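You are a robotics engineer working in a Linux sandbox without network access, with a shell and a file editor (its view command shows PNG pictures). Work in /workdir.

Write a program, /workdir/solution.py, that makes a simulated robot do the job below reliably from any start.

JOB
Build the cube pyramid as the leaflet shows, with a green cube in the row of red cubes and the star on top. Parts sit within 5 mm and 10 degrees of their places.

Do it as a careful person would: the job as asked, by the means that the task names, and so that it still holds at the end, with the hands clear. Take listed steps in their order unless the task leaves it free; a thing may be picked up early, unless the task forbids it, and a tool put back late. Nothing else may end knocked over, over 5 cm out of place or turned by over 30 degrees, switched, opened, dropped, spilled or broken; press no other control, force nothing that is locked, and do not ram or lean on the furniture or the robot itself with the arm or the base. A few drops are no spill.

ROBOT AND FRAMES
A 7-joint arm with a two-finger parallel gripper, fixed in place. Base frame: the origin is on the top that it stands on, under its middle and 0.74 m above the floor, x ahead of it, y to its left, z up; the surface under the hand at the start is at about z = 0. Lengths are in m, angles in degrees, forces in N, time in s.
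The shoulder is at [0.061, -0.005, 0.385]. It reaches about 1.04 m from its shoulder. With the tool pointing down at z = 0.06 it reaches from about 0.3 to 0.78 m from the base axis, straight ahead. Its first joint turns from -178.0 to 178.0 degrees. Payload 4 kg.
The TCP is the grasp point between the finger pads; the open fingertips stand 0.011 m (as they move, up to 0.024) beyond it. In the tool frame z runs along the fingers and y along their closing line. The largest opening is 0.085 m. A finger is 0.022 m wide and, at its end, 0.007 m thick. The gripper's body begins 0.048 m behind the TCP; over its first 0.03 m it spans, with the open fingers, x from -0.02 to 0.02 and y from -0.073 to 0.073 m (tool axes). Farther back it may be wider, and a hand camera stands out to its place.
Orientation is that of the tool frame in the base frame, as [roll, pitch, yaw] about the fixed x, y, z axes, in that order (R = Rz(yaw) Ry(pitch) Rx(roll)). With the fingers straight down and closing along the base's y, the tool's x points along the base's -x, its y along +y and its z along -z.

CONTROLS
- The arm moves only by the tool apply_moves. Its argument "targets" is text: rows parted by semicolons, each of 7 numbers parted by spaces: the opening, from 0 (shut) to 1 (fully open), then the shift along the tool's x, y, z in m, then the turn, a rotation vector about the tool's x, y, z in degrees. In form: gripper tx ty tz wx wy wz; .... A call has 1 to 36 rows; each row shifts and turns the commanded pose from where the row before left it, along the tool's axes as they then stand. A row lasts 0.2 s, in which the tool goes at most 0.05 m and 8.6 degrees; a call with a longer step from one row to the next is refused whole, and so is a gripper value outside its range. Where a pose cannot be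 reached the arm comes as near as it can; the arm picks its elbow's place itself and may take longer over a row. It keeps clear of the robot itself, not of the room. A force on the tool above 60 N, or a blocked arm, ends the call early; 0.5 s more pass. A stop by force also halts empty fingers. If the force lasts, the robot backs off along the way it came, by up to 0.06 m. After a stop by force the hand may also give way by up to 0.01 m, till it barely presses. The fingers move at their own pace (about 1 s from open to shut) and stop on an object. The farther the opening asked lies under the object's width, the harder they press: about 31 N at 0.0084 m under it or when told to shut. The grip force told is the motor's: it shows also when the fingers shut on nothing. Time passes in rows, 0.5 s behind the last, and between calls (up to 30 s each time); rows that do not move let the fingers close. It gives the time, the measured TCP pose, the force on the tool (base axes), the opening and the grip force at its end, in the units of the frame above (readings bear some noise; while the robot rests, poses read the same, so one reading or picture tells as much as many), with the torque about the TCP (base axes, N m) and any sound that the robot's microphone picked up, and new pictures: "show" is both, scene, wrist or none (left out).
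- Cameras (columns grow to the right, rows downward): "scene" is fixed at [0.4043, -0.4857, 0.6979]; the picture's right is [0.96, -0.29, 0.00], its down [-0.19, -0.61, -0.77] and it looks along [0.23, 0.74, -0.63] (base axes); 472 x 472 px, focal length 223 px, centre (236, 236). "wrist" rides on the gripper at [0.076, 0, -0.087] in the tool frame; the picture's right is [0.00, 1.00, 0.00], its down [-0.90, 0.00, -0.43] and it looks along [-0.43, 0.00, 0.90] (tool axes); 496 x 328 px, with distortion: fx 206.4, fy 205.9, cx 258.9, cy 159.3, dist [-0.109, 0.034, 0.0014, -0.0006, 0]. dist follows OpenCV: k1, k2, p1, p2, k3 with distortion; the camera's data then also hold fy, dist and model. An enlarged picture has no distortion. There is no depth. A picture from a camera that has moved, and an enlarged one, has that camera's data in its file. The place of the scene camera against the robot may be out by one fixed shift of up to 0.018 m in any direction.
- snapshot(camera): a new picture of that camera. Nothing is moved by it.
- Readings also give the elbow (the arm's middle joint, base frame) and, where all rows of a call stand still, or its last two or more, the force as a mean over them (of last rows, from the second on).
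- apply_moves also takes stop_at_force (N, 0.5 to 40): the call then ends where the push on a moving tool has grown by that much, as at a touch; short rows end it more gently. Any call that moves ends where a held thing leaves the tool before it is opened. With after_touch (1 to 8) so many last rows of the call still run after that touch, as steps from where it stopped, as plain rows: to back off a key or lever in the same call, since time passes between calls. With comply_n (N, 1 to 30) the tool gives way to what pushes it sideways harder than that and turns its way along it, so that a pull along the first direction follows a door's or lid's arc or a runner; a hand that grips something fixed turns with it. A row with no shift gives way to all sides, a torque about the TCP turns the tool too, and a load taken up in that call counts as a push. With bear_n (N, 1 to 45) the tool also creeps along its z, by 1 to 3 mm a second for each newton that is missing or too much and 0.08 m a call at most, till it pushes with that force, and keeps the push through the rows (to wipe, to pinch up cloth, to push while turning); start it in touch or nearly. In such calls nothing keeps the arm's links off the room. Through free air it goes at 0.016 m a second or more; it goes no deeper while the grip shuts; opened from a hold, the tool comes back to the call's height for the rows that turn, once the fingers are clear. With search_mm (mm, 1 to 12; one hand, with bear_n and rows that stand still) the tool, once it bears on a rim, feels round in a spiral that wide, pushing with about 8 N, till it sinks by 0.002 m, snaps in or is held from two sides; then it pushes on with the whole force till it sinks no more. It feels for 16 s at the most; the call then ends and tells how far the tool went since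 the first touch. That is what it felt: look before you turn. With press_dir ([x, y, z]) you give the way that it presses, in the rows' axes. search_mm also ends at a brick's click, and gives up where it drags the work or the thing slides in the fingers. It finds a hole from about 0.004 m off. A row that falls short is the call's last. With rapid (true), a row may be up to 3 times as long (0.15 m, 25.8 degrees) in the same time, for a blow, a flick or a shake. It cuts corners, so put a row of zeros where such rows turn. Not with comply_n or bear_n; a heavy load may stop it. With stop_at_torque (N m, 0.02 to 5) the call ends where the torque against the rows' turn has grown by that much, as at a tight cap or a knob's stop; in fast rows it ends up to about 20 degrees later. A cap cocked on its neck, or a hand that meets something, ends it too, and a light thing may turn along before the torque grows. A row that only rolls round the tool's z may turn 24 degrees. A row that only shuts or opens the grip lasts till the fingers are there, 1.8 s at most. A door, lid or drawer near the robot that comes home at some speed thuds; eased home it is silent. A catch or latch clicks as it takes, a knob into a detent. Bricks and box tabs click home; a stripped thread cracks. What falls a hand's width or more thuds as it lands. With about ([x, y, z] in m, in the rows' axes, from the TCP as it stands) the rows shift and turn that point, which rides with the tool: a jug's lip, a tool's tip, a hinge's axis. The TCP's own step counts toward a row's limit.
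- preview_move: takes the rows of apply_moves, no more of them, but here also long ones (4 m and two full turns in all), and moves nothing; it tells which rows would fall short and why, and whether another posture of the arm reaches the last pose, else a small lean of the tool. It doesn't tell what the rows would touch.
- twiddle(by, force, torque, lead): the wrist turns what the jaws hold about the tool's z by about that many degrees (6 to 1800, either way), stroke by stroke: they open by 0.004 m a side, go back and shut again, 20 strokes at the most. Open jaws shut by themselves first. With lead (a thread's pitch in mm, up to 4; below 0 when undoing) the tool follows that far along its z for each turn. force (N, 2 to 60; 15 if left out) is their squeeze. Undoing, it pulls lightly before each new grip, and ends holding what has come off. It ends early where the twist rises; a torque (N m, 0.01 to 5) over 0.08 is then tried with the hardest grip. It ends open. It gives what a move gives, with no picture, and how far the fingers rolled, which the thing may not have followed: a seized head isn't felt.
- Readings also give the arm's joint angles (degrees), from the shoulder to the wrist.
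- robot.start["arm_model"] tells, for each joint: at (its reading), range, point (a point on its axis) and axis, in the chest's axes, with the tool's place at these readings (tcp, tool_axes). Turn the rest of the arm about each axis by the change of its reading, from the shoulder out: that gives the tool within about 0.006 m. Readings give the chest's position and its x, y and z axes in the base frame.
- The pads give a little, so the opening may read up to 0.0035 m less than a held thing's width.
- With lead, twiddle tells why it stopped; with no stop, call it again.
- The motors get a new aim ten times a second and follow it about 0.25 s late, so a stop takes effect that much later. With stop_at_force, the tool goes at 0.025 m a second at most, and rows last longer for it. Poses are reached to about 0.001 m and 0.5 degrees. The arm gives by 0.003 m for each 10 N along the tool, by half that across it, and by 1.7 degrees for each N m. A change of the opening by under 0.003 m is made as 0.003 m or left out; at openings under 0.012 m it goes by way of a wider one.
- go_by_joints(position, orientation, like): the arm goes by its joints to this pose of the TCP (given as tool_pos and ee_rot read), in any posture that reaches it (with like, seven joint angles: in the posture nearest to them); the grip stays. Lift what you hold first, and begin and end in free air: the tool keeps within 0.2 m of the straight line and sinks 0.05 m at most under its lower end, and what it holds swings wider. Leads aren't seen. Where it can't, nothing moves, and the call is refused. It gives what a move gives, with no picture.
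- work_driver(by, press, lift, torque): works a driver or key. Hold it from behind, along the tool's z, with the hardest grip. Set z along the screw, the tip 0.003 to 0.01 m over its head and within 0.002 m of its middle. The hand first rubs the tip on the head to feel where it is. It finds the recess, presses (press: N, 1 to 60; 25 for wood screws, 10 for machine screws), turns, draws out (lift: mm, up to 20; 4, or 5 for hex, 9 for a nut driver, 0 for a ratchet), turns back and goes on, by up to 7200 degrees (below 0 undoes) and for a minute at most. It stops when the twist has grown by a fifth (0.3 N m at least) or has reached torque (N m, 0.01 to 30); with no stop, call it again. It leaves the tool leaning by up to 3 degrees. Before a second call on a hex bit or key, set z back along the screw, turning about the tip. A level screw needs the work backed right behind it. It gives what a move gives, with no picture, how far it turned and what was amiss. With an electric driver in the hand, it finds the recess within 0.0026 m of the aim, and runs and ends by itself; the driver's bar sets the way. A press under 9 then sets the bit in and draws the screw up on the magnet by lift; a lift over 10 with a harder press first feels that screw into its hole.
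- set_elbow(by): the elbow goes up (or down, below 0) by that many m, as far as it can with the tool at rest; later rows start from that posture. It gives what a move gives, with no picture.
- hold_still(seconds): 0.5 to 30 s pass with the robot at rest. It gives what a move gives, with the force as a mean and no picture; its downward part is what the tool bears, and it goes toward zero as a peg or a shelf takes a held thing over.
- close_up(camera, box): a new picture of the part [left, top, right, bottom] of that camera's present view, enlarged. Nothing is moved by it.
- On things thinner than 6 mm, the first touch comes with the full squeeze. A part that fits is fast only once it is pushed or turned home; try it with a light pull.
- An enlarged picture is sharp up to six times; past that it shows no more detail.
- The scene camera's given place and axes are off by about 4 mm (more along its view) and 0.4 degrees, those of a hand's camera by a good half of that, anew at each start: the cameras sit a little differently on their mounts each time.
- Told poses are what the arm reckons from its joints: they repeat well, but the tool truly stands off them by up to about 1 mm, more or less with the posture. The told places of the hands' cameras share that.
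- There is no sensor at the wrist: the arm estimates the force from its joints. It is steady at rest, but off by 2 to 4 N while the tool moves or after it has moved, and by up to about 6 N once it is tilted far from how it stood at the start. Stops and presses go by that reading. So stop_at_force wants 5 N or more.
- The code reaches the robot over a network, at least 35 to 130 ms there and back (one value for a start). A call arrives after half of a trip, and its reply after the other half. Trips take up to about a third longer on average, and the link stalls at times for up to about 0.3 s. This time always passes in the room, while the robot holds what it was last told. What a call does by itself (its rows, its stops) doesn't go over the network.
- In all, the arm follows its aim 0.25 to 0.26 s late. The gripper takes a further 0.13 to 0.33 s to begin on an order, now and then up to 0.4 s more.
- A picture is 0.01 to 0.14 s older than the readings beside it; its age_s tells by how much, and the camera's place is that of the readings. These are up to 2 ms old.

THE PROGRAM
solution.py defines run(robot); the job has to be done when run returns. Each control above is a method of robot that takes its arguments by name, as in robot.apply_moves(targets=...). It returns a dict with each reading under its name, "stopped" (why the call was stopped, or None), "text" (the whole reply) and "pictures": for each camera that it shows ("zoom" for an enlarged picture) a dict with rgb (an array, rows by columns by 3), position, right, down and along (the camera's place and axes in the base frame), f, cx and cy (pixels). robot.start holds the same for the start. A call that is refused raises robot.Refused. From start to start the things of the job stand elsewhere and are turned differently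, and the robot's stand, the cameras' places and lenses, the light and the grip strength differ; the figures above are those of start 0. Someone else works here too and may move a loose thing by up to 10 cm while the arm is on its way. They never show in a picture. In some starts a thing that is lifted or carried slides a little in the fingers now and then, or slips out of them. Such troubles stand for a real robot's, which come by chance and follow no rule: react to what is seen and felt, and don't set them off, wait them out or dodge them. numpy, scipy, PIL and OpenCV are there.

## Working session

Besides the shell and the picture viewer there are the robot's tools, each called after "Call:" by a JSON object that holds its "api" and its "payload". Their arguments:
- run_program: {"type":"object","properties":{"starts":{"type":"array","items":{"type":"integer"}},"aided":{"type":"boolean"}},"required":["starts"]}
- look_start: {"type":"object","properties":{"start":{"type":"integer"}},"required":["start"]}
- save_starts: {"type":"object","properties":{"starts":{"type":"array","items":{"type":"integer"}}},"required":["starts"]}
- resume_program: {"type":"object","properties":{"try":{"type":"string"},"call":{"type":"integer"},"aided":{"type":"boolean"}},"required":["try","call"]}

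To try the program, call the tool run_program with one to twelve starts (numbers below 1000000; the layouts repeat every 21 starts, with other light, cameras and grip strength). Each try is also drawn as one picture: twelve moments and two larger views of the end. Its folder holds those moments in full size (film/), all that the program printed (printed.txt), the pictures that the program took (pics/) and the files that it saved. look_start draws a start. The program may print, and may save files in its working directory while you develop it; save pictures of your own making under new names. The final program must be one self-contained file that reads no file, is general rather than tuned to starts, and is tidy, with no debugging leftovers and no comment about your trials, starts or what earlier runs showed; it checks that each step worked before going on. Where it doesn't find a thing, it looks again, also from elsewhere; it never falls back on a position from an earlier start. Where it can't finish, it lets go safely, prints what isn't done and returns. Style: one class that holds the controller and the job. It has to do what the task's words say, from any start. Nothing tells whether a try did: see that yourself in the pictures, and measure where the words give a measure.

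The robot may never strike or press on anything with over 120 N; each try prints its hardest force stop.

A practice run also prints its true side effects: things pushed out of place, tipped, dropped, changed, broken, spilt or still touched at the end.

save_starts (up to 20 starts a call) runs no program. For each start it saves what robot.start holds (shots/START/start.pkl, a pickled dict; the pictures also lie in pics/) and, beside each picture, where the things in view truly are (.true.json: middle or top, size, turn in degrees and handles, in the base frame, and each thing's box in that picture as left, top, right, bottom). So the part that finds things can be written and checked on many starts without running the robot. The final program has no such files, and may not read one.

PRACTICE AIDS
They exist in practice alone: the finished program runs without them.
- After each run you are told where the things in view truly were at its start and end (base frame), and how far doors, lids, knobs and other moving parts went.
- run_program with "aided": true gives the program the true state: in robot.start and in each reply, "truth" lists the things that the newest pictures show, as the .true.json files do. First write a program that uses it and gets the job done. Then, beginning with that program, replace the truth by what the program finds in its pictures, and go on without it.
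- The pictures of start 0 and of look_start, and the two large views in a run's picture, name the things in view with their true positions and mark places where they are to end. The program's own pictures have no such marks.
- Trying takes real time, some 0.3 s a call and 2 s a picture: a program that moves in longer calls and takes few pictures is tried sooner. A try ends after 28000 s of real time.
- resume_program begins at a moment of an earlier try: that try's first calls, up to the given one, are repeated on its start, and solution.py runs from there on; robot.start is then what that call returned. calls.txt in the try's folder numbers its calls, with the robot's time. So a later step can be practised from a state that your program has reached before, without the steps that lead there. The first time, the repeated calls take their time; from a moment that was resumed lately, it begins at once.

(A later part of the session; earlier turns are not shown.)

Call:
{"api": "run_program", "payload": {"starts": [1,2,3,4,5,6]}}

```text
start 1: the program ran to its end; ended at 650 s after 619 calls; force stops 0; side effects: none; picture: runs/014_start1/film.png
truly, at the start (base frame, m): cube middle [0.149, 0.509, 0.018], turned -61.0 degrees; cube middle [0.217, 0.265, 0.018], turned -31.0 degrees; cube middle [0.762, 0.324, 0.018], turned -174.0 degrees; cube middle [0.602, 0.16, 0.018], turned 86.0 degrees; cube middle [0.504, 0.15, 0.018], turned 62.0 degrees; cube middle [0.346, 0.362, 0.018], turned -11.0 degrees; cube middle [0.81, 0.211, 0.018], turned 6.0 degrees; cube middle [0.651, 0.371, 0.018], turned 7.0 degrees; cube middle [0.392, 0.154, 0.018], turned 90.0 degrees; cube middle [0.521, 0.306, 0.018], turned -91.0 degrees; cube middle [0.411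, 0.093, 0.018], turned 169.0 degrees; cube middle [0.27, 0.419, 0.018], turned -160.0 degrees; cube middle [0.685, 0.14, 0.018], turned -115.0 degrees; cube middle [0.449, 0.341, 0.018], turned 174.0 degrees; cube middle [0.151, 0.27, 0.018], turned 87.0 degrees; star topper middle [0.621, 0.242, 0.032], turned -36.0 degrees
truly, at the end (base frame, m): cube middle [0.149, 0.509, 0.018], turned -61.0 degrees; cube middle [0.217, 0.265, 0.018], turned -31.0 degrees; cube middle [0.762, 0.324, 0.018], turned -174.0 degrees; cube middle [0.602, 0.16, 0.018], turned 86.0 degrees; cube middle [0.506, 0.125, 0.018], turned 16.0 degrees; cube middle [0.346, 0.362, 0.018], turned -11.0 degrees; cube middle [0.81, 0.211, 0.018], turned 6.0 degrees; cube middle [0.651, 0.371, 0.018], turned 7.0 degrees; cube middle [0.392, 0.154, 0.018], turned 90.0 degrees; cube middle [0.521, 0.306, 0.018], turned -91.0 degrees; cube middle [0.411, 0.093, 0.018], turned 169.0 degrees; cube middle [0.27, 0.419, 0.018], turned -160.0 degrees; cube middle [0.685, 0.14, 0.018], turned -115.0 degrees; cube middle [0.449, 0.341, 0.018], turned 174.0 degrees; cube middle [0.151, 0.27, 0.018], turned 87.0 degrees; star topper middle [0.621, 0.242, 0.032], turned -36.0 degrees
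Setback: the red cube 1 of row 1 does not go into its place.
Setback: the red cube 1 of row 1 does not go into its place.
Setback: the red cube 1 of row 1 does not go into its place.
Setback: the red cube 1 of row 1 does not go into its place.
Setback: the red cube 1 of row 1 does not go into its place.
Setback: the red cube 1 of row 1 does not go into its place.
Setback: the red cube 1 of row 1 does not go into its place.
Setback: the red cube 1 of row 1 does not go into its place.
Setback: the red cube 1 of row 1 does not go into its place.
Not done: red cube 1 of row 1, red cube 2 of row 1, red cube 5 of row 1, red cube 4 of row 1, green cube 3 of row 1, green cube 1 of row 2, yellow cube 2 of row 2, green cube 3 of row 2, green cube 4 of row 2, green cube 1 of row 3, green cube 2 of row 3, blue cube 3 of row 3, red cube 1 of row 4, green cube 2 of row 4, green cube 1 of row 5, star

start 2: the program ran to its end; ended at 849 s after 771 calls; force stops 0; side effects: none; picture: runs/014_start2/film.png
truly, at the start (base frame, m): cube middle [0.287, 0.266, 0.018], turned -177.0 degrees; cube middle [0.24, 0.065, 0.018], turned 73.0 degrees; cube middle [0.395, -0.198, 0.018], turned 29.0 degrees; cube middle [0.632, -0.193, 0.018], turned 123.0 degrees; cube middle [0.507, -0.252, 0.018], turned 56.0 degrees; cube middle [0.48, -0.013, 0.018], turned -18.0 degrees; cube middle [0.497, -0.154, 0.018], turned 136.0 degrees; cube middle [0.341, -0.15, 0.018], turned 112.0 degrees; cube middle [0.47, -0.359, 0.018], turned 168.0 degrees; cube middle [0.258, -0.248, 0.018], turned 67.0 degrees; cube middle [0.24, -0.032, 0.018], turned 70.0 degrees; cube middle [0.413, 0.007, 0.018], turned 143.0 degrees; cube middle [0.772, -0.345, 0.018], turned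 -63.0 degrees; cube middle [0.54, -0.073, 0.018], turned 94.0 degrees; cube middle [0.283, 0.131, 0.018], turned -140.0 degrees; star topper middle [0.671, -0.249, 0.032], turned -124.0 degrees
truly, at the end (base frame, m): cube middle [0.287, 0.266, 0.018], turned -177.0 degrees; cube middle [0.54, -0.256, 0.018], turned 62.0 degrees; cube middle [0.395, -0.198, 0.018], turned 29.0 degrees; cube middle [0.373, -0.091, 0.054], turned 135.0 degrees; cube middle [0.347, -0.064, 0.054], turned 45.0 degrees; cube middle [0.48, -0.013, 0.018], turned -18.0 degrees; cube middle [0.497, -0.154, 0.018], turned 136.0 degrees; cube middle [0.341, -0.15, 0.018], turned 112.0 degrees; cube middle [0.47, -0.359, 0.018], turned 168.0 degrees; cube middle [0.258, -0.248, 0.018], turned 67.0 degrees; cube middle [0.344, -0.309, 0.018], turned 42.0 degrees; cube middle [0.413, 0.007, 0.018], turned 143.0 degrees; cube middle [0.772, -0.345, 0.018], turned -63.0 degrees; cube middle [0.54, -0.073, 0.018], turned 94.0 degrees; cube middle [0.283, 0.131, 0.018], turned -140.0 degrees; star topper middle [0.671, -0.249, 0.032], turned -124.0 degrees
Setback: the red cube 5 of row 1 does not go into its place.
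Setback: the red cube 5 of row 1 does not go into its place.
Setback: the red cube 5 of row 1 does not go into its place.
Setback: the red cube 5 of row 1 does not go into its place.
Setback: the red cube 5 of row 1 does not go into its place.
Setback: the red cube 5 of row 1 does not go into its place.
Setback: the red cube 5 of row 1 does not go into its place.
Setback: the red cube 5 of row 1 does not go into its place.
Setback: the red cube 5 of row 1 does not go into its place.
Not done: red cube 5 of row 1, red cube 4 of row 1, green cube 3 of row 1, green cube 1 of row 2, yellow cube 2 of row 2, green cube 3 of row 2, green cube 4 of row 2, green cube 1 of row 3, green cube 2 of row 3, blue cube 3 of row 3, red cube 1 of row 4, green cube 2 of row 4, green cube 1 of row 5, star

start 3: the program ran to its end; ended at 52 s after 37 calls; force stops 0; side effects: none; picture: runs/014_start3/film.png
truly, at the start (base frame, m): cube middle [0.096, 0.281, 0.018], turned 10.0 degrees; cube middle [0.118, 0.437, 0.018], turned 2.0 degrees; cube middle [0.499, 0.173, 0.018], turned 95.0 degrees; cube middle [0.665, 0.386, 0.018], turned -79.0 degrees; cube middle [0.42, 0.167, 0.018], turned -127.0 degrees; cube middle [0.254, 0.262, 0.018], turned -20.0 degrees; cube middle [0.786, 0.277, 0.018], turned -21.0 degrees; cube middle [0.312, 0.158, 0.018], turned -142.0 degrees; cube middle [0.632, 0.267, 0.018], turned 93.0 degrees; cube middle [0.352, 0.342, 0.018], turned -11.0 degrees; cube middle [0.165, 0.244, 0.018], turned -28.0 degrees; cube middle [-0.008, 0.271, 0.018], turned -67.0 degrees; cube middle [0.479, 0.368, 0.018], turned 36.0 degrees; cube middle [0.341, 0.043, 0.018], turned 54.0 degrees; cube middle [0.235, 0.365, 0.018], turned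 28.0 degrees; star topper middle [0.648, 0.137, 0.032], turned -139.0 degrees
truly, at the end (base frame, m): cube middle [0.096, 0.281, 0.018], turned 10.0 degrees; cube middle [0.118, 0.437, 0.018], turned 2.0 degrees; cube middle [0.499, 0.173, 0.018], turned 95.0 degrees; cube middle [0.665, 0.386, 0.018], turned -79.0 degrees; cube middle [0.42, 0.167, 0.018], turned -127.0 degrees; cube middle [0.254, 0.262, 0.018], turned -20.0 degrees; cube middle [0.786, 0.277, 0.018], turned -21.0 degrees; cube middle [0.312, 0.158, 0.018], turned -142.0 degrees; cube middle [0.632, 0.267, 0.018], turned 93.0 degrees; cube middle [0.352, 0.342, 0.018], turned -11.0 degrees; cube middle [0.165, 0.244, 0.018], turned -28.0 degrees; cube middle [-0.008, 0.271, 0.018], turned -67.0 degrees; cube middle [0.479, 0.368, 0.018], turned 36.0 degrees; cube middle [0.341, 0.043, 0.018], turned 54.0 degrees; cube middle [0.235, 0.365, 0.018], turned 28.0 degrees; star topper middle [0.648, 0.137, 0.032], turned -139.0 degrees
Setback: there is no clear route.
Setback: there is no clear route.
Setback: there is no clear route.
Setback: there is no clear route.
Setback: there is no clear route.
Setback: there is no clear route.
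Setback: there is no clear route.
Setback: there is no clear route.
Setback: there is no clear route.
Not done: red cube 1 of row 1, red cube 2 of row 1, red cube 5 of row 1, red cube 4 of row 1, green cube 3 of row 1, green cube 1 of row 2, yellow cube 2 of row 2, green cube 3 of row 2, green cube 4 of row 2, green cube 1 of row 3, green cube 2 of row 3, blue cube 3 of row 3, red cube 1 of row 4, green cube 2 of row 4, green cube 1 of row 5, star

start 4: the program ran to its end; ended at 18 s after 27 calls; force stops 0; side effects: none; picture: runs/014_start4/film.png
truly, at the start (base frame, m): cube middle [0.324, 0.32, 0.018], turned -138.0 degrees; cube middle [0.17, 0.226, 0.018], turned -161.0 degrees; cube middle [0.492, 0.128, 0.018], turned -81.0 degrees; cube middle [0.824, 0.184, 0.018], turned -6.0 degrees; cube middle [0.706, 0.498, 0.018], turned -115.0 degrees; cube middle [0.478, 0.332, 0.018], turned 120.0 degrees; cube middle [0.755, 0.256, 0.018], turned -34.0 degrees; cube middle [0.052, 0.437, 0.018], turned -161.0 degrees; cube middle [0.414, 0.337, 0.018], turned 28.0 degrees; cube middle [0.636, 0.347, 0.018], turned -163.0 degrees; cube middle [0.059, 0.342, 0.018], turned 158.0 degrees; cube middle [0.199, 0.374, 0.018], turned 124.0 degrees; cube middle [0.607, 0.117, 0.018], turned 29.0 degrees; cube middle [0.346, 0.137, 0.018], turned 27.0 degrees; cube middle [0.551, 0.274, 0.018], turned -133.0 degrees; star topper middle [0.56, 0.204, 0.032], turned 177.0 degrees
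truly, at the end (base frame, m): cube middle [0.324, 0.32, 0.018], turned -138.0 degrees; cube middle [0.17, 0.226, 0.018], turned -161.0 degrees; cube middle [0.492, 0.128, 0.018], turned -81.0 degrees; cube middle [0.824, 0.184, 0.018], turned -6.0 degrees; cube middle [0.706, 0.498, 0.018], turned -115.0 degrees; cube middle [0.478, 0.332, 0.018], turned 120.0 degrees; cube middle [0.755, 0.256, 0.018], turned -34.0 degrees; cube middle [0.052, 0.437, 0.018], turned -161.0 degrees; cube middle [0.414, 0.337, 0.018], turned 28.0 degrees; cube middle [0.636, 0.347, 0.018], turned -163.0 degrees; cube middle [0.059, 0.342, 0.018], turned 158.0 degrees; cube middle [0.199, 0.374, 0.018], turned 124.0 degrees; cube middle [0.607, 0.117, 0.018], turned 29.0 degrees; cube middle [0.346, 0.137, 0.018], turned 27.0 degrees; cube middle [0.551, 0.274, 0.018], turned -133.0 degrees; star topper middle [0.56, 0.204, 0.032], turned 177.0 degrees
Setback: there is no clear route.
Setback: there is no clear route.
Setback: there is no clear route.
Setback: there is no clear route.
Setback: there is no clear route.
Setback: there is no clear route.
Setback: there is no clear route.
Setback: there is no clear route.
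Setback: there is no clear route.
Not done: red cube 1 of row 1, red cube 2 of row 1, red cube 5 of row 1, red cube 4 of row 1, green cube 3 of row 1, green cube 1 of row 2, yellow cube 2 of row 2, green cube 3 of row 2, green cube 4 of row 2, green cube 1 of row 3, green cube 2 of row 3, blue cube 3 of row 3, red cube 1 of row 4, green cube 2 of row 4, green cube 1 of row 5, star

start 5: the program ran to its end; ended at 17 s after 27 calls; force stops 0; side effects: none; picture: runs/014_start5/film.png
truly, at the start (base frame, m): cube middle [0.04, 0.47, 0.018], turned 112.0 degrees; cube middle [0.198, 0.313, 0.018], turned 75.0 degrees; cube middle [0.659, 0.444, 0.018], turned -168.0 degrees; cube middle [0.591, 0.263, 0.018], turned 78.0 degrees; cube middle [0.788, 0.137, 0.018], turned -58.0 degrees; cube middle [-0.041, 0.418, 0.018], turned -148.0 degrees; cube middle [0.79, 0.384, 0.018], turned -119.0 degrees; cube middle [0.501, 0.269, 0.018], turned -146.0 degrees; cube middle [0.555, 0.055, 0.018], turned -114.0 degrees; cube middle [0.423, 0.381, 0.018], turned 114.0 degrees; cube middle [0.329, 0.364, 0.018], turned 3.0 degrees; cube middle [0.013, 0.241, 0.018], turned -97.0 degrees; cube middle [0.615, 0.125, 0.018], turned -144.0 degrees; cube middle [0.107, 0.362, 0.018], turned -68.0 degrees; cube middle [0.299, 0.18, 0.018], turned -13.0 degrees; star topper middle [0.412, 0.155, 0.032], turned -103.0 degrees
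truly, at the end (base frame, m): cube middle [0.04, 0.47, 0.018], turned 112.0 degrees; cube middle [0.198, 0.313, 0.018], turned 75.0 degrees; cube middle [0.659, 0.444, 0.018], turned -168.0 degrees; cube middle [0.591, 0.263, 0.018], turned 78.0 degrees; cube middle [0.788, 0.137, 0.018], turned -58.0 degrees; cube middle [-0.041, 0.418, 0.018], turned -148.0 degrees; cube middle [0.79, 0.384, 0.018], turned -119.0 degrees; cube middle [0.501, 0.269, 0.018], turned -146.0 degrees; cube middle [0.555, 0.055, 0.018], turned -114.0 degrees; cube middle [0.423, 0.381, 0.018], turned 114.0 degrees; cube middle [0.329, 0.364, 0.018], turned 3.0 degrees; cube middle [0.013, 0.241, 0.018], turned -97.0 degrees; cube middle [0.615, 0.125, 0.018], turned -144.0 degrees; cube middle [0.107, 0.362, 0.018], turned -68.0 degrees; cube middle [0.299, 0.18, 0.018], turned -13.0 degrees; star topper middle [0.412, 0.155, 0.032], turned -103.0 degrees
Setback: there is no clear route.
Setback: there is no clear route.
Setback: there is no clear route.
Setback: there is no clear route.
Setback: there is no clear route.
Setback: there is no clear route.
Setback: there is no clear route.
Setback: there is no clear route.
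Setback: there is no clear route.
Not done: red cube 1 of row 1, red cube 2 of row 1, red cube 5 of row 1, red cube 4 of row 1, green cube 3 of row 1, green cube 1 of row 2, yellow cube 2 of row 2, green cube 3 of row 2, green cube 4 of row 2, green cube 1 of row 3, green cube 2 of row 3, blue cube 3 of row 3, red cube 1 of row 4, green cube 2 of row 4, green cube 1 of row 5, star

start 6: the program ran to its end; ended at 178 s after 127 calls; force stops 0; side effects: none; picture: runs/014_start6/film.png
truly, at the start (base frame, m): cube middle [0.206, 0.19, 0.018], turned 75.0 degrees; cube middle [0.118, 0.311, 0.018], turned 116.0 degrees; cube middle [0.655, 0.053, 0.018], turned 94.0 degrees; cube middle [0.462, 0.017, 0.018], turned -102.0 degrees; cube middle [0.34, 0.098, 0.018], turned -173.0 degrees; cube middle [0.256, 0.267, 0.018], turned -94.0 degrees; cube middle [0.513, 0.252, 0.018], turned -35.0 degrees; cube middle [0.524, 0.318, 0.018], turned -97.0 degrees; cube middle [0.662, 0.269, 0.018], turned 70.0 degrees; cube middle [0.609, 0.193, 0.018], turned 109.0 degrees; cube middle [0.324, 0.265, 0.018], turned -43.0 degrees; cube middle [0.43, 0.372, 0.018], turned -67.0 degrees; cube middle [0.549, 0.109, 0.018], turned -157.0 degrees; cube middle [0.39, -0.019, 0.018], turned 119.0 degrees; cube middle [0.449, 0.105, 0.018], turned 54.0 degrees; star topper middle [0.762, 0.146, 0.032], turned -7.0 degrees
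truly, at the end (base frame, m): cube middle [0.509, 0.0, 0.018], turned 0.0 degrees; cube middle [0.118, 0.311, 0.018], turned 116.0 degrees; cube middle [0.655, 0.053, 0.018], turned 94.0 degrees; cube middle [0.483, 0.199, 0.054], turned -90.0 degrees; cube middle [0.337, 0.2, 0.054], turned 180.0 degrees; cube middle [0.256, 0.267, 0.018], turned -94.0 degrees; cube middle [0.513, 0.252, 0.018], turned -35.0 degrees; cube middle [0.524, 0.318, 0.018], turned -97.0 degrees; cube middle [0.609, 0.193, 0.018], turned 109.0 degrees; cube middle [0.324, 0.265, 0.018], turned -43.0 degrees; cube middle [0.43, 0.372, 0.018], turned -67.0 degrees; cube middle [0.374, 0.199, 0.054], turned -180.0 degrees; cube middle [0.39, -0.019, 0.018], turned 119.0 degrees; cube middle [0.449, 0.105, 0.018], turned 54.0 degrees; star topper middle [0.762, 0.146, 0.032], turned -7.0 degrees
Setback: there is no clear route.
Setback: there is no clear route.
Setback: there is no clear route.
Setback: there is no clear route.
Setback: there is no clear route.
Setback: there is no clear route.
Setback: there is no clear route.
Setback: there is no clear route.
Setback: there is no clear route.
Not done: red cube 4 of row 1, green cube 3 of row 1, green cube 1 of row 2, yellow cube 2 of row 2, green cube 3 of row 2, green cube 4 of row 2, green cube 1 of row 3, green cube 2 of row 3, blue cube 3 of row 3, red cube 1 of row 4, green cube 2 of row 4, green cube 1 of row 5, star
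```

```bash
cd /workdir/runs; sed -n '/CAL/p' 014_start1/log.txt | cut -c1-170; sed -n '/PLACE/,$p' 014_start1/log.txt | head -32 | cut -c1-175; for s in 3 4 6; do echo "== $s"; grep -B3 -m1 TROUBLE 014_start$s/log.txt | cut -c1-260; done
```

```text
[21 26s] CAL mount [-5.0, 1.7, 0.1] [-1.0, -0.3, 0.5] stand [456.7, 249.4] -0.0 leaflet [448.2, 473.6, 0.0] yaw 1.0 tilt 0.0
[28 40s] PLACE red cube 1 of row 1
[30 42s]  move 12  [381.5, 189.7, 118.9] [0.2, 0.0] err [-0.3, 0.3, -1.0] j [26, 38, -6, 120, 11, 23, -40] w 35.9 f [0.4, 0.5, 1.2]
[31 42s]   grip [-0.2, 0.3, 14.4] change [-0.0, 0.3, -0.5] [-0.1  0.1  0.1] share 1.0 44 free [-0.3, 1.4, 14.1] 1.4 
[31 42s]   rim 0.74 70 mount [-6.4, 1.2, 0.2] [-2.0, 3.1, 3.6] stand [455.1, 248.9] -0.13
[32 44s]  move 5  [383.3, 249.4, 118.8] [0.2, 0.0] err [-0.1, 0.0, -0.6] j [33, 40, -6, 114, 9, 27, -45] w 35.9 f [-0.1, -1.7, 1.4]
[33 44s]   grip [0.1, 0.2, 14.5] change [0.2, -0.1, 0.1] [-0.  -0.1 -0. ] share 0.93 39 free [-0.0, 0.4, 14.4] 1.1 
[33 44s]   rim 1.0 78 mount [-6.6, 1.1, 0.3] [-2.3, 3.6, 3.7] stand [455.1, 248.9] -0.14
[34 47s]  move 9 F [383.2, 249.8, 78.2] [0.2, 0.0] err [-0.1, 0.4, -0.0] j [34, 45, -4, 114, 9, 21, -46] w 35.9 f [0.2, -0.5, 1.4]
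[34 47s]   lower ok to 9.5 at [0.1, 0.6, 9.7] in stand [-71.8, 0.6, 63.7] f [0.2, -0.5, 1.4] [0.03, -0.1, 0.0]
[35 47s]   grip [0.3, 0.1, 14.4] change [0.2, -0.1, -0.1] [ 0.1  0.1 -0.1] share 0.99 44 free [0.2, 0.1, 14.3] 1.6 
[35 47s]   rim 0.96 66 mount [-6.6, 0.9, 0.4] [-2.8, 3.4, 3.7] stand [455.1, 249.1] -0.14
[36 48s]  move 3  [383.2, 249.8, 78.3] [-0.3, 0.0] err [0.2, 0.5, 0.4] j [34, 45, -4, 114, 9, 21, -46] w 35.9 f [1.2, -0.2, 0.5]
[37 49s]  move 3  [383.2, 249.8, 78.3] [-0.3, 0.0] err [0.2, 0.5, 0.4] j [34, 45, -4, 114, 9, 21, -46] w 35.9 f [1.2, -0.4, 0.6]
[38 51s] STOPPED stopped in row 4: the force on the tool changed by as much as was asked; the commanded pose now lies on the row's line, as far along as the tool got [-0.3, -1
[38 51s]  move 4 F [383.3, 249.6, 75.7] [-0.3, 0.0] err [0.2, -0.0, 4.9] j [34, 46, -4, 114, 9, 20, -46] w 35.9 f [-0.3, -1.4, 2.3]
[38 51s]   lower JAM to 2.5 at [0.4, 0.2, 7.3] in stand [-71.5, 0.2, 61.3] f [-0.3, -1.4, 2.3] [0.12, -0.17, 0.18]
[39 52s]  move 3  [383.0, 249.4, 77.9] [-0.3, 0.0] err [-0.1, -0.2, -0.0] j [35, 45, -4, 114, 9, 21, -46] w 35.9 f [0.5, 0.6, -1.2]
[40 52s]   grip [0.3, 0.0, 14.5] change [0.1, -0.0, 0.1] [0. 0. 0.] share 1.0 46 free [0.3, 0.1, 14.4] 1.6 
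[40 52s]   rim 0.96 66 mount [-6.6, 0.8, 0.5] [-3.4, 3.5, 3.7] stand [455.1, 249.0] -0.13
[41 53s]  move 3  [383.0, 249.3, 77.8] [-0.3, -0.3] err [0.1, -0.7, -0.2] j [34, 45, -5, 114, 9, 21, -46] w 35.9 f [1.3, 1.1, -2.9]
[42 54s]  move 3  [382.7, 249.7, 77.6] [0.2, 0.0] err [-0.2, -0.3, -0.4] j [35, 45, -4, 114, 9, 21, -46] w 35.9 f [-0.9, -0.4, 0.4]
[43 56s] STOPPED stopped in row 4: the force on the tool changed by as much as was asked; the commanded pose now lies on the row's line, as far along as the tool got [0.8, -0.
[43 56s]  move 4 F [383.2, 250.2, 75.8] [0.2, 0.0] err [0.4, 0.4, 4.6] j [34, 46, -4, 114, 9, 21, -46] w 35.9 f [0.8, -0.5, 2.0]
[43 56s]   lower JAM to 2.5 at [0.3, 0.2, 7.3] in stand [-71.6, 0.9, 61.3] f [0.8, -0.5, 2.0] [0.07, -0.02, 0.0]
[44 57s]  move 3  [383.2, 250.3, 77.7] [0.2, 0.0] err [0.4, 0.5, -0.3] j [35, 45, -4, 114, 9, 21, -46] w 35.9 f [0.8, -1.8, -0.5]
[45 57s]   grip [0.4, 0.0, 14.6] change [0.0, -0.0, 0.1] [-0.  0.  0.] share 1.0 47 free [0.3, 0.1, 14.5] 1.6 
[45 57s]   rim 0.97 67 mount [-6.6, 0.6, 0.5] [-4.0, 3.5, 3.7] stand [455.1, 249.1] -0.14
[46 58s]  move 3  [383.0, 248.5, 78.3] [-0.3, -0.3] err [0.1, -0.2, 0.2] j [34, 45, -5, 114, 9, 21, -46] w 35.9 f [1.3, 0.4, -1.3]
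[47 60s] STOPPED stopped in row 4: the force on the tool changed by as much as was asked; the commanded pose now lies on the row's line, as far along as the tool got [1.1, 0.6
[47 60s]  move 4 F [382.9, 248.8, 75.6] [-0.3, -0.3] err [-0.1, 0.2, 4.6] j [34, 46, -5, 114, 9, 20, -46] w 35.9 f [1.1, 0.6, 3.0]
[47 60s]   lower JAM to 2.5 at [-0.1, 0.2, 7.0] in stand [-72.0, -0.5, 61.0] f [1.1, 0.6, 3.0] [-0.11, 0.05, 0.0]
[48 61s]  move 3  [383.1, 248.8, 77.3] [-0.3, -0.3] err [0.1, 0.2, -0.8] j [34, 45, -5, 114, 9, 21, -46] w 35.9 f [0.7, 0.2, -0.5]
== 3
[5 4s]  move 9  [403.3, 254.9, 419.6] [141.6, 8.7] err [0.1, 0.2, -0.4] j [4, 23, -40, 81, 6, 82, 99] w 85.3 f [-0.8, 0.6, 0.9]
[8 9s]  move 18  [403.1, 255.3, 420.3] [36.5, 8.6] err [-0.1, 0.6, 0.3] j [19, 12, -21, 92, 5, 68, -4] w 85.3 f [-1.1, 0.5, 1.6]
[11 13s]  move 18  [403.1, 255.0, 420.1] [-68.1, 8.5] err [-0.1, 0.3, 0.1] j [39, 19, -5, 82, 10, 83, -113] w 85.3 f [-1.1, 0.5, 0.9]
[12 13s] TROUBLE in travel there is no clear route
== 4
[3 2s]  move 3  [226.2, 370.9, 329.9] [180.0, 0.0] err [0.1, -0.1, -0.1] j [62, 18, -6, 100, 2, 62, 112] w 85.1 f [0.4, 0.8, 0.3]
[3 2s] TROUBLE in travel there is no clear route
== 6
[117 163s]  move 1  [206.3, 191.4, 32.6] [75.0, -5.1] err [-0.5, -0.4, -0.9] j [30, 58, -34, 139, 102, 31, -81] w 36.0 f [-0.5, 1.2, -0.2]
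[118 164s]  move 6  [207.6, 194.2, 111.4] [75.0, -5.0] err [-0.1, -0.9, -0.1] j [24, 43, -42, 139, 69, 31, -52] w 36.0 f [-4.0, 1.3, 0.5]
[118 164s] PLACE red cube 4 of row 1
[118 164s] TROUBLE in travel there is no clear route
```

```bash
cd /workdir/runs; grep -E "lower|rim|PLACE" 014_start2/log.txt | head -42 | cut -c1-150; grep -B3 -m1 TROUBLE 014_start5/log.txt | cut -c1-260
```

```text
[15 18s]   rim 1.0 232 mount [-0.4, 0.6, -3.1] [0.1, 0.1, 0.0] stand [398.1, -113.9] -45.12
[18 22s]   rim 0.93 216 mount [-0.2, 0.4, -2.5] [-2.2, -1.6, -1.2] stand [398.7, -113.7] -45.08
[21 27s]   rim 0.93 216 mount [0.8, -0.8, -2.8] [-1.6, -2.5, -1.3] stand [398.2, -115.2] -45.07
[47 67s] PLACE red cube 1 of row 1
[50 69s]   rim 0.86 82 mount [2.0, -0.3, -2.7] [-0.6, -5.0, -4.2] stand [399.8, -116.1] -45.06
[52 71s]   rim 0.95 78 mount [2.1, -0.4, -2.9] [-1.0, -5.3, -4.2] stand [399.8, -116.1] -45.05
[53 74s]   lower ok to 9.5 at [-0.4, -0.1, 9.2] in stand [-72.1, -0.3, 63.2] f [-0.1, 0.1, 0.4] [-0.03, 0.04, 0.01]
[54 74s]   rim 0.96 70 mount [2.2, -0.5, -2.9] [-1.4, -5.3, -4.1] stand [399.5, -116.4] -45.05
[55 75s]   lower ok to 2.5 at [0.7, -0.0, 2.3] in stand [-71.4, 0.4, 56.3] f [-0.4, 0.7, 0.4] [-0.02, -0.13, -0.07]
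[57 78s]   lower ok to -1.0 at [0.4, -0.3, -0.2] in stand [-73.4, 0.1, 53.8] f [-0.8, 0.6, 3.5] [-0.19, -0.04, -0.09]
[67 94s] PLACE red cube 2 of row 1
[70 96s]   rim 0.99 108 mount [2.1, -0.2, -3.0] [-0.5, -4.8, -3.2] stand [399.3, -116.6] -45.06
[72 98s]   rim 0.98 84 mount [2.1, -0.2, -3.0] [-0.5, -4.8, -3.2] stand [399.5, -116.4] -45.07
[74 102s]   lower ok to 9.5 at [-0.1, -0.2, 10.6] in stand [-34.7, -0.2, 64.6] f [0.0, 0.4, -0.1] [-0.09, 0.03, -0.11]
[75 102s]   rim 0.96 68 mount [2.1, -0.3, -3.0] [-0.9, -4.7, -3.1] stand [399.2, -116.7] -45.1
[77 105s]   lower ok to 2.5 at [0.0, -0.1, 1.8] in stand [-34.7, -0.1, 55.8] f [0.1, 0.4, -0.2] [-0.29, -0.1, -0.03]
[79 107s]   lower ok to -1.0 at [0.2, -0.5, 0.0] in stand [-36.3, -0.2, 54.0] f [-0.2, 0.8, 3.6] [-0.37, 0.09, 0.08]
[89 121s] PLACE red cube 5 of row 1
[92 125s]   rim 0.98 96 mount [2.0, -0.4, -3.1] [-1.3, -3.8, -3.6] stand [398.9, -116.1] -45.04
[94 127s]   rim 0.74 29 mount [2.0, -0.4, -3.1] [-1.3, -3.8, -3.4] stand [399.0, -115.9] -45.03
[95 130s]   lower ok to 9.5 at [-0.3, 0.3, 9.3] in stand [71.5, -0.0, 63.3] f [-0.2, 0.6, -0.4] [-0.02, 0.03, -0.13]
[96 130s]   rim 0.98 45 mount [2.0, -0.1, -3.1] [-0.3, -3.5, -3.7] stand [399.3, -116.0] -45.09
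[97 131s]   lower JAM to 2.5 at [0.2, -0.6, 8.1] in stand [72.5, -0.3, 62.1] f [-0.4, 0.4, 0.4] [-0.08, 0.12, 0.05]
[99 132s]   rim 0.83 39 mount [2.0, -0.1, -3.1] [-0.0, -3.5, -3.7] stand [399.4, -116.3] -45.11
[101 135s]   lower JAM to 2.5 at [0.3, -0.5, 7.7] in stand [72.5, 0.6, 61.7] f [0.0, -0.2, 0.8] [-0.16, 0.11, -0.19]
[103 137s]   rim 0.8 37 mount [2.0, -0.1, -3.1] [0.1, -3.4, -3.7] stand [399.9, -116.5] -45.15
[106 141s]   lower JAM to 2.5 at [-0.3, -0.7, 8.0] in stand [72.2, -1.4, 62.0] f [0.3, 0.3, 0.5] [-0.1, 0.08, -0.19]
[108 142s]   rim 0.78 36 mount [2.0, -0.1, -3.0] [0.1, -3.4, -3.6] stand [399.7, -116.4] -45.15
[110 145s]   lower JAM to 2.5 at [-0.4, -0.0, 8.0] in stand [72.3, -0.3, 62.0] f [0.8, 0.7, 0.2] [-0.14, 0.01, -0.2]
[112 146s]   rim 0.9 43 mount [2.0, -0.0, -3.0] [0.2, -3.3, -3.5] stand [399.5, -116.4] -45.13
[114 149s]   lower JAM to 2.5 at [-0.3, -0.2, 8.2] in stand [71.2, -0.3, 62.2] f [1.3, 0.1, 0.1] [0.03, 0.26, -0.08]
[116 150s]   rim 0.8 37 mount [2.0, -0.0, -3.0] [0.3, -3.3, -3.5] stand [399.8, -116.7] -45.12
[118 153s]   lower JAM to 2.5 at [0.1, 0.3, 8.1] in stand [71.7, 1.7, 62.1] f [0.5, -0.1, -0.1] [-0.13, 0.19, 0.09]
[120 154s]   rim 0.87 40 mount [2.0, -0.0, -3.0] [0.3, -3.3, -3.5] stand [399.8, -116.4] -45.15
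[123 158s]   lower JAM to 2.5 at [-0.3, 0.5, 8.1] in stand [71.3, -1.2, 62.1] f [0.4, 1.0, 0.2] [-0.18, 0.26, -0.15]
[125 159s]   rim 0.76 38 mount [2.0, 0.0, -3.0] [0.4, -3.3, -3.5] stand [399.8, -116.8] -45.19
[130 166s]   lower JAM to 2.5 at [-0.2, 0.5, 8.2] in stand [72.0, 0.9, 62.2] f [-0.1, 0.8, -0.3] [-0.24, 0.17, -0.1]
[132 167s]   rim 0.85 39 mount [2.0, 0.0, -3.0] [0.5, -3.3, -3.5] stand [399.8, -116.5] -45.18
[134 170s]   lower JAM to 2.5 at [0.4, -0.3, 8.1] in stand [71.8, -0.6, 62.1] f [-0.2, 0.9, -0.2] [-0.02, 0.17, -0.07]
[136 171s]   rim 0.83 38 mount [2.0, 0.0, -3.0] [0.5, -3.3, -3.4] stand [400.0, -116.6] -45.17
[138 174s]   lower JAM to 2.5 at [-0.3, -0.4, 8.0] in stand [71.4, 0.2, 62.0] f [-0.3, 1.4, 0.0] [-0.22, 0.03, -0.16]
[140 175s]   rim 0.81 38 mount [2.0, 0.0, -3.0] [0.5, -3.2, -3.3] stand [399.9, -116.8] -45.22
[3 1s]  move 3  [226.9, 385.6, 329.9] [-179.8, 0.0] err [0.3, -0.4, -0.1] j [62, 20, -6, 97, 2, 63, 112] w 85.1 f [-0.7, 0.3, 2.6]
[3 1s] TROUBLE in travel there is no clear route
```

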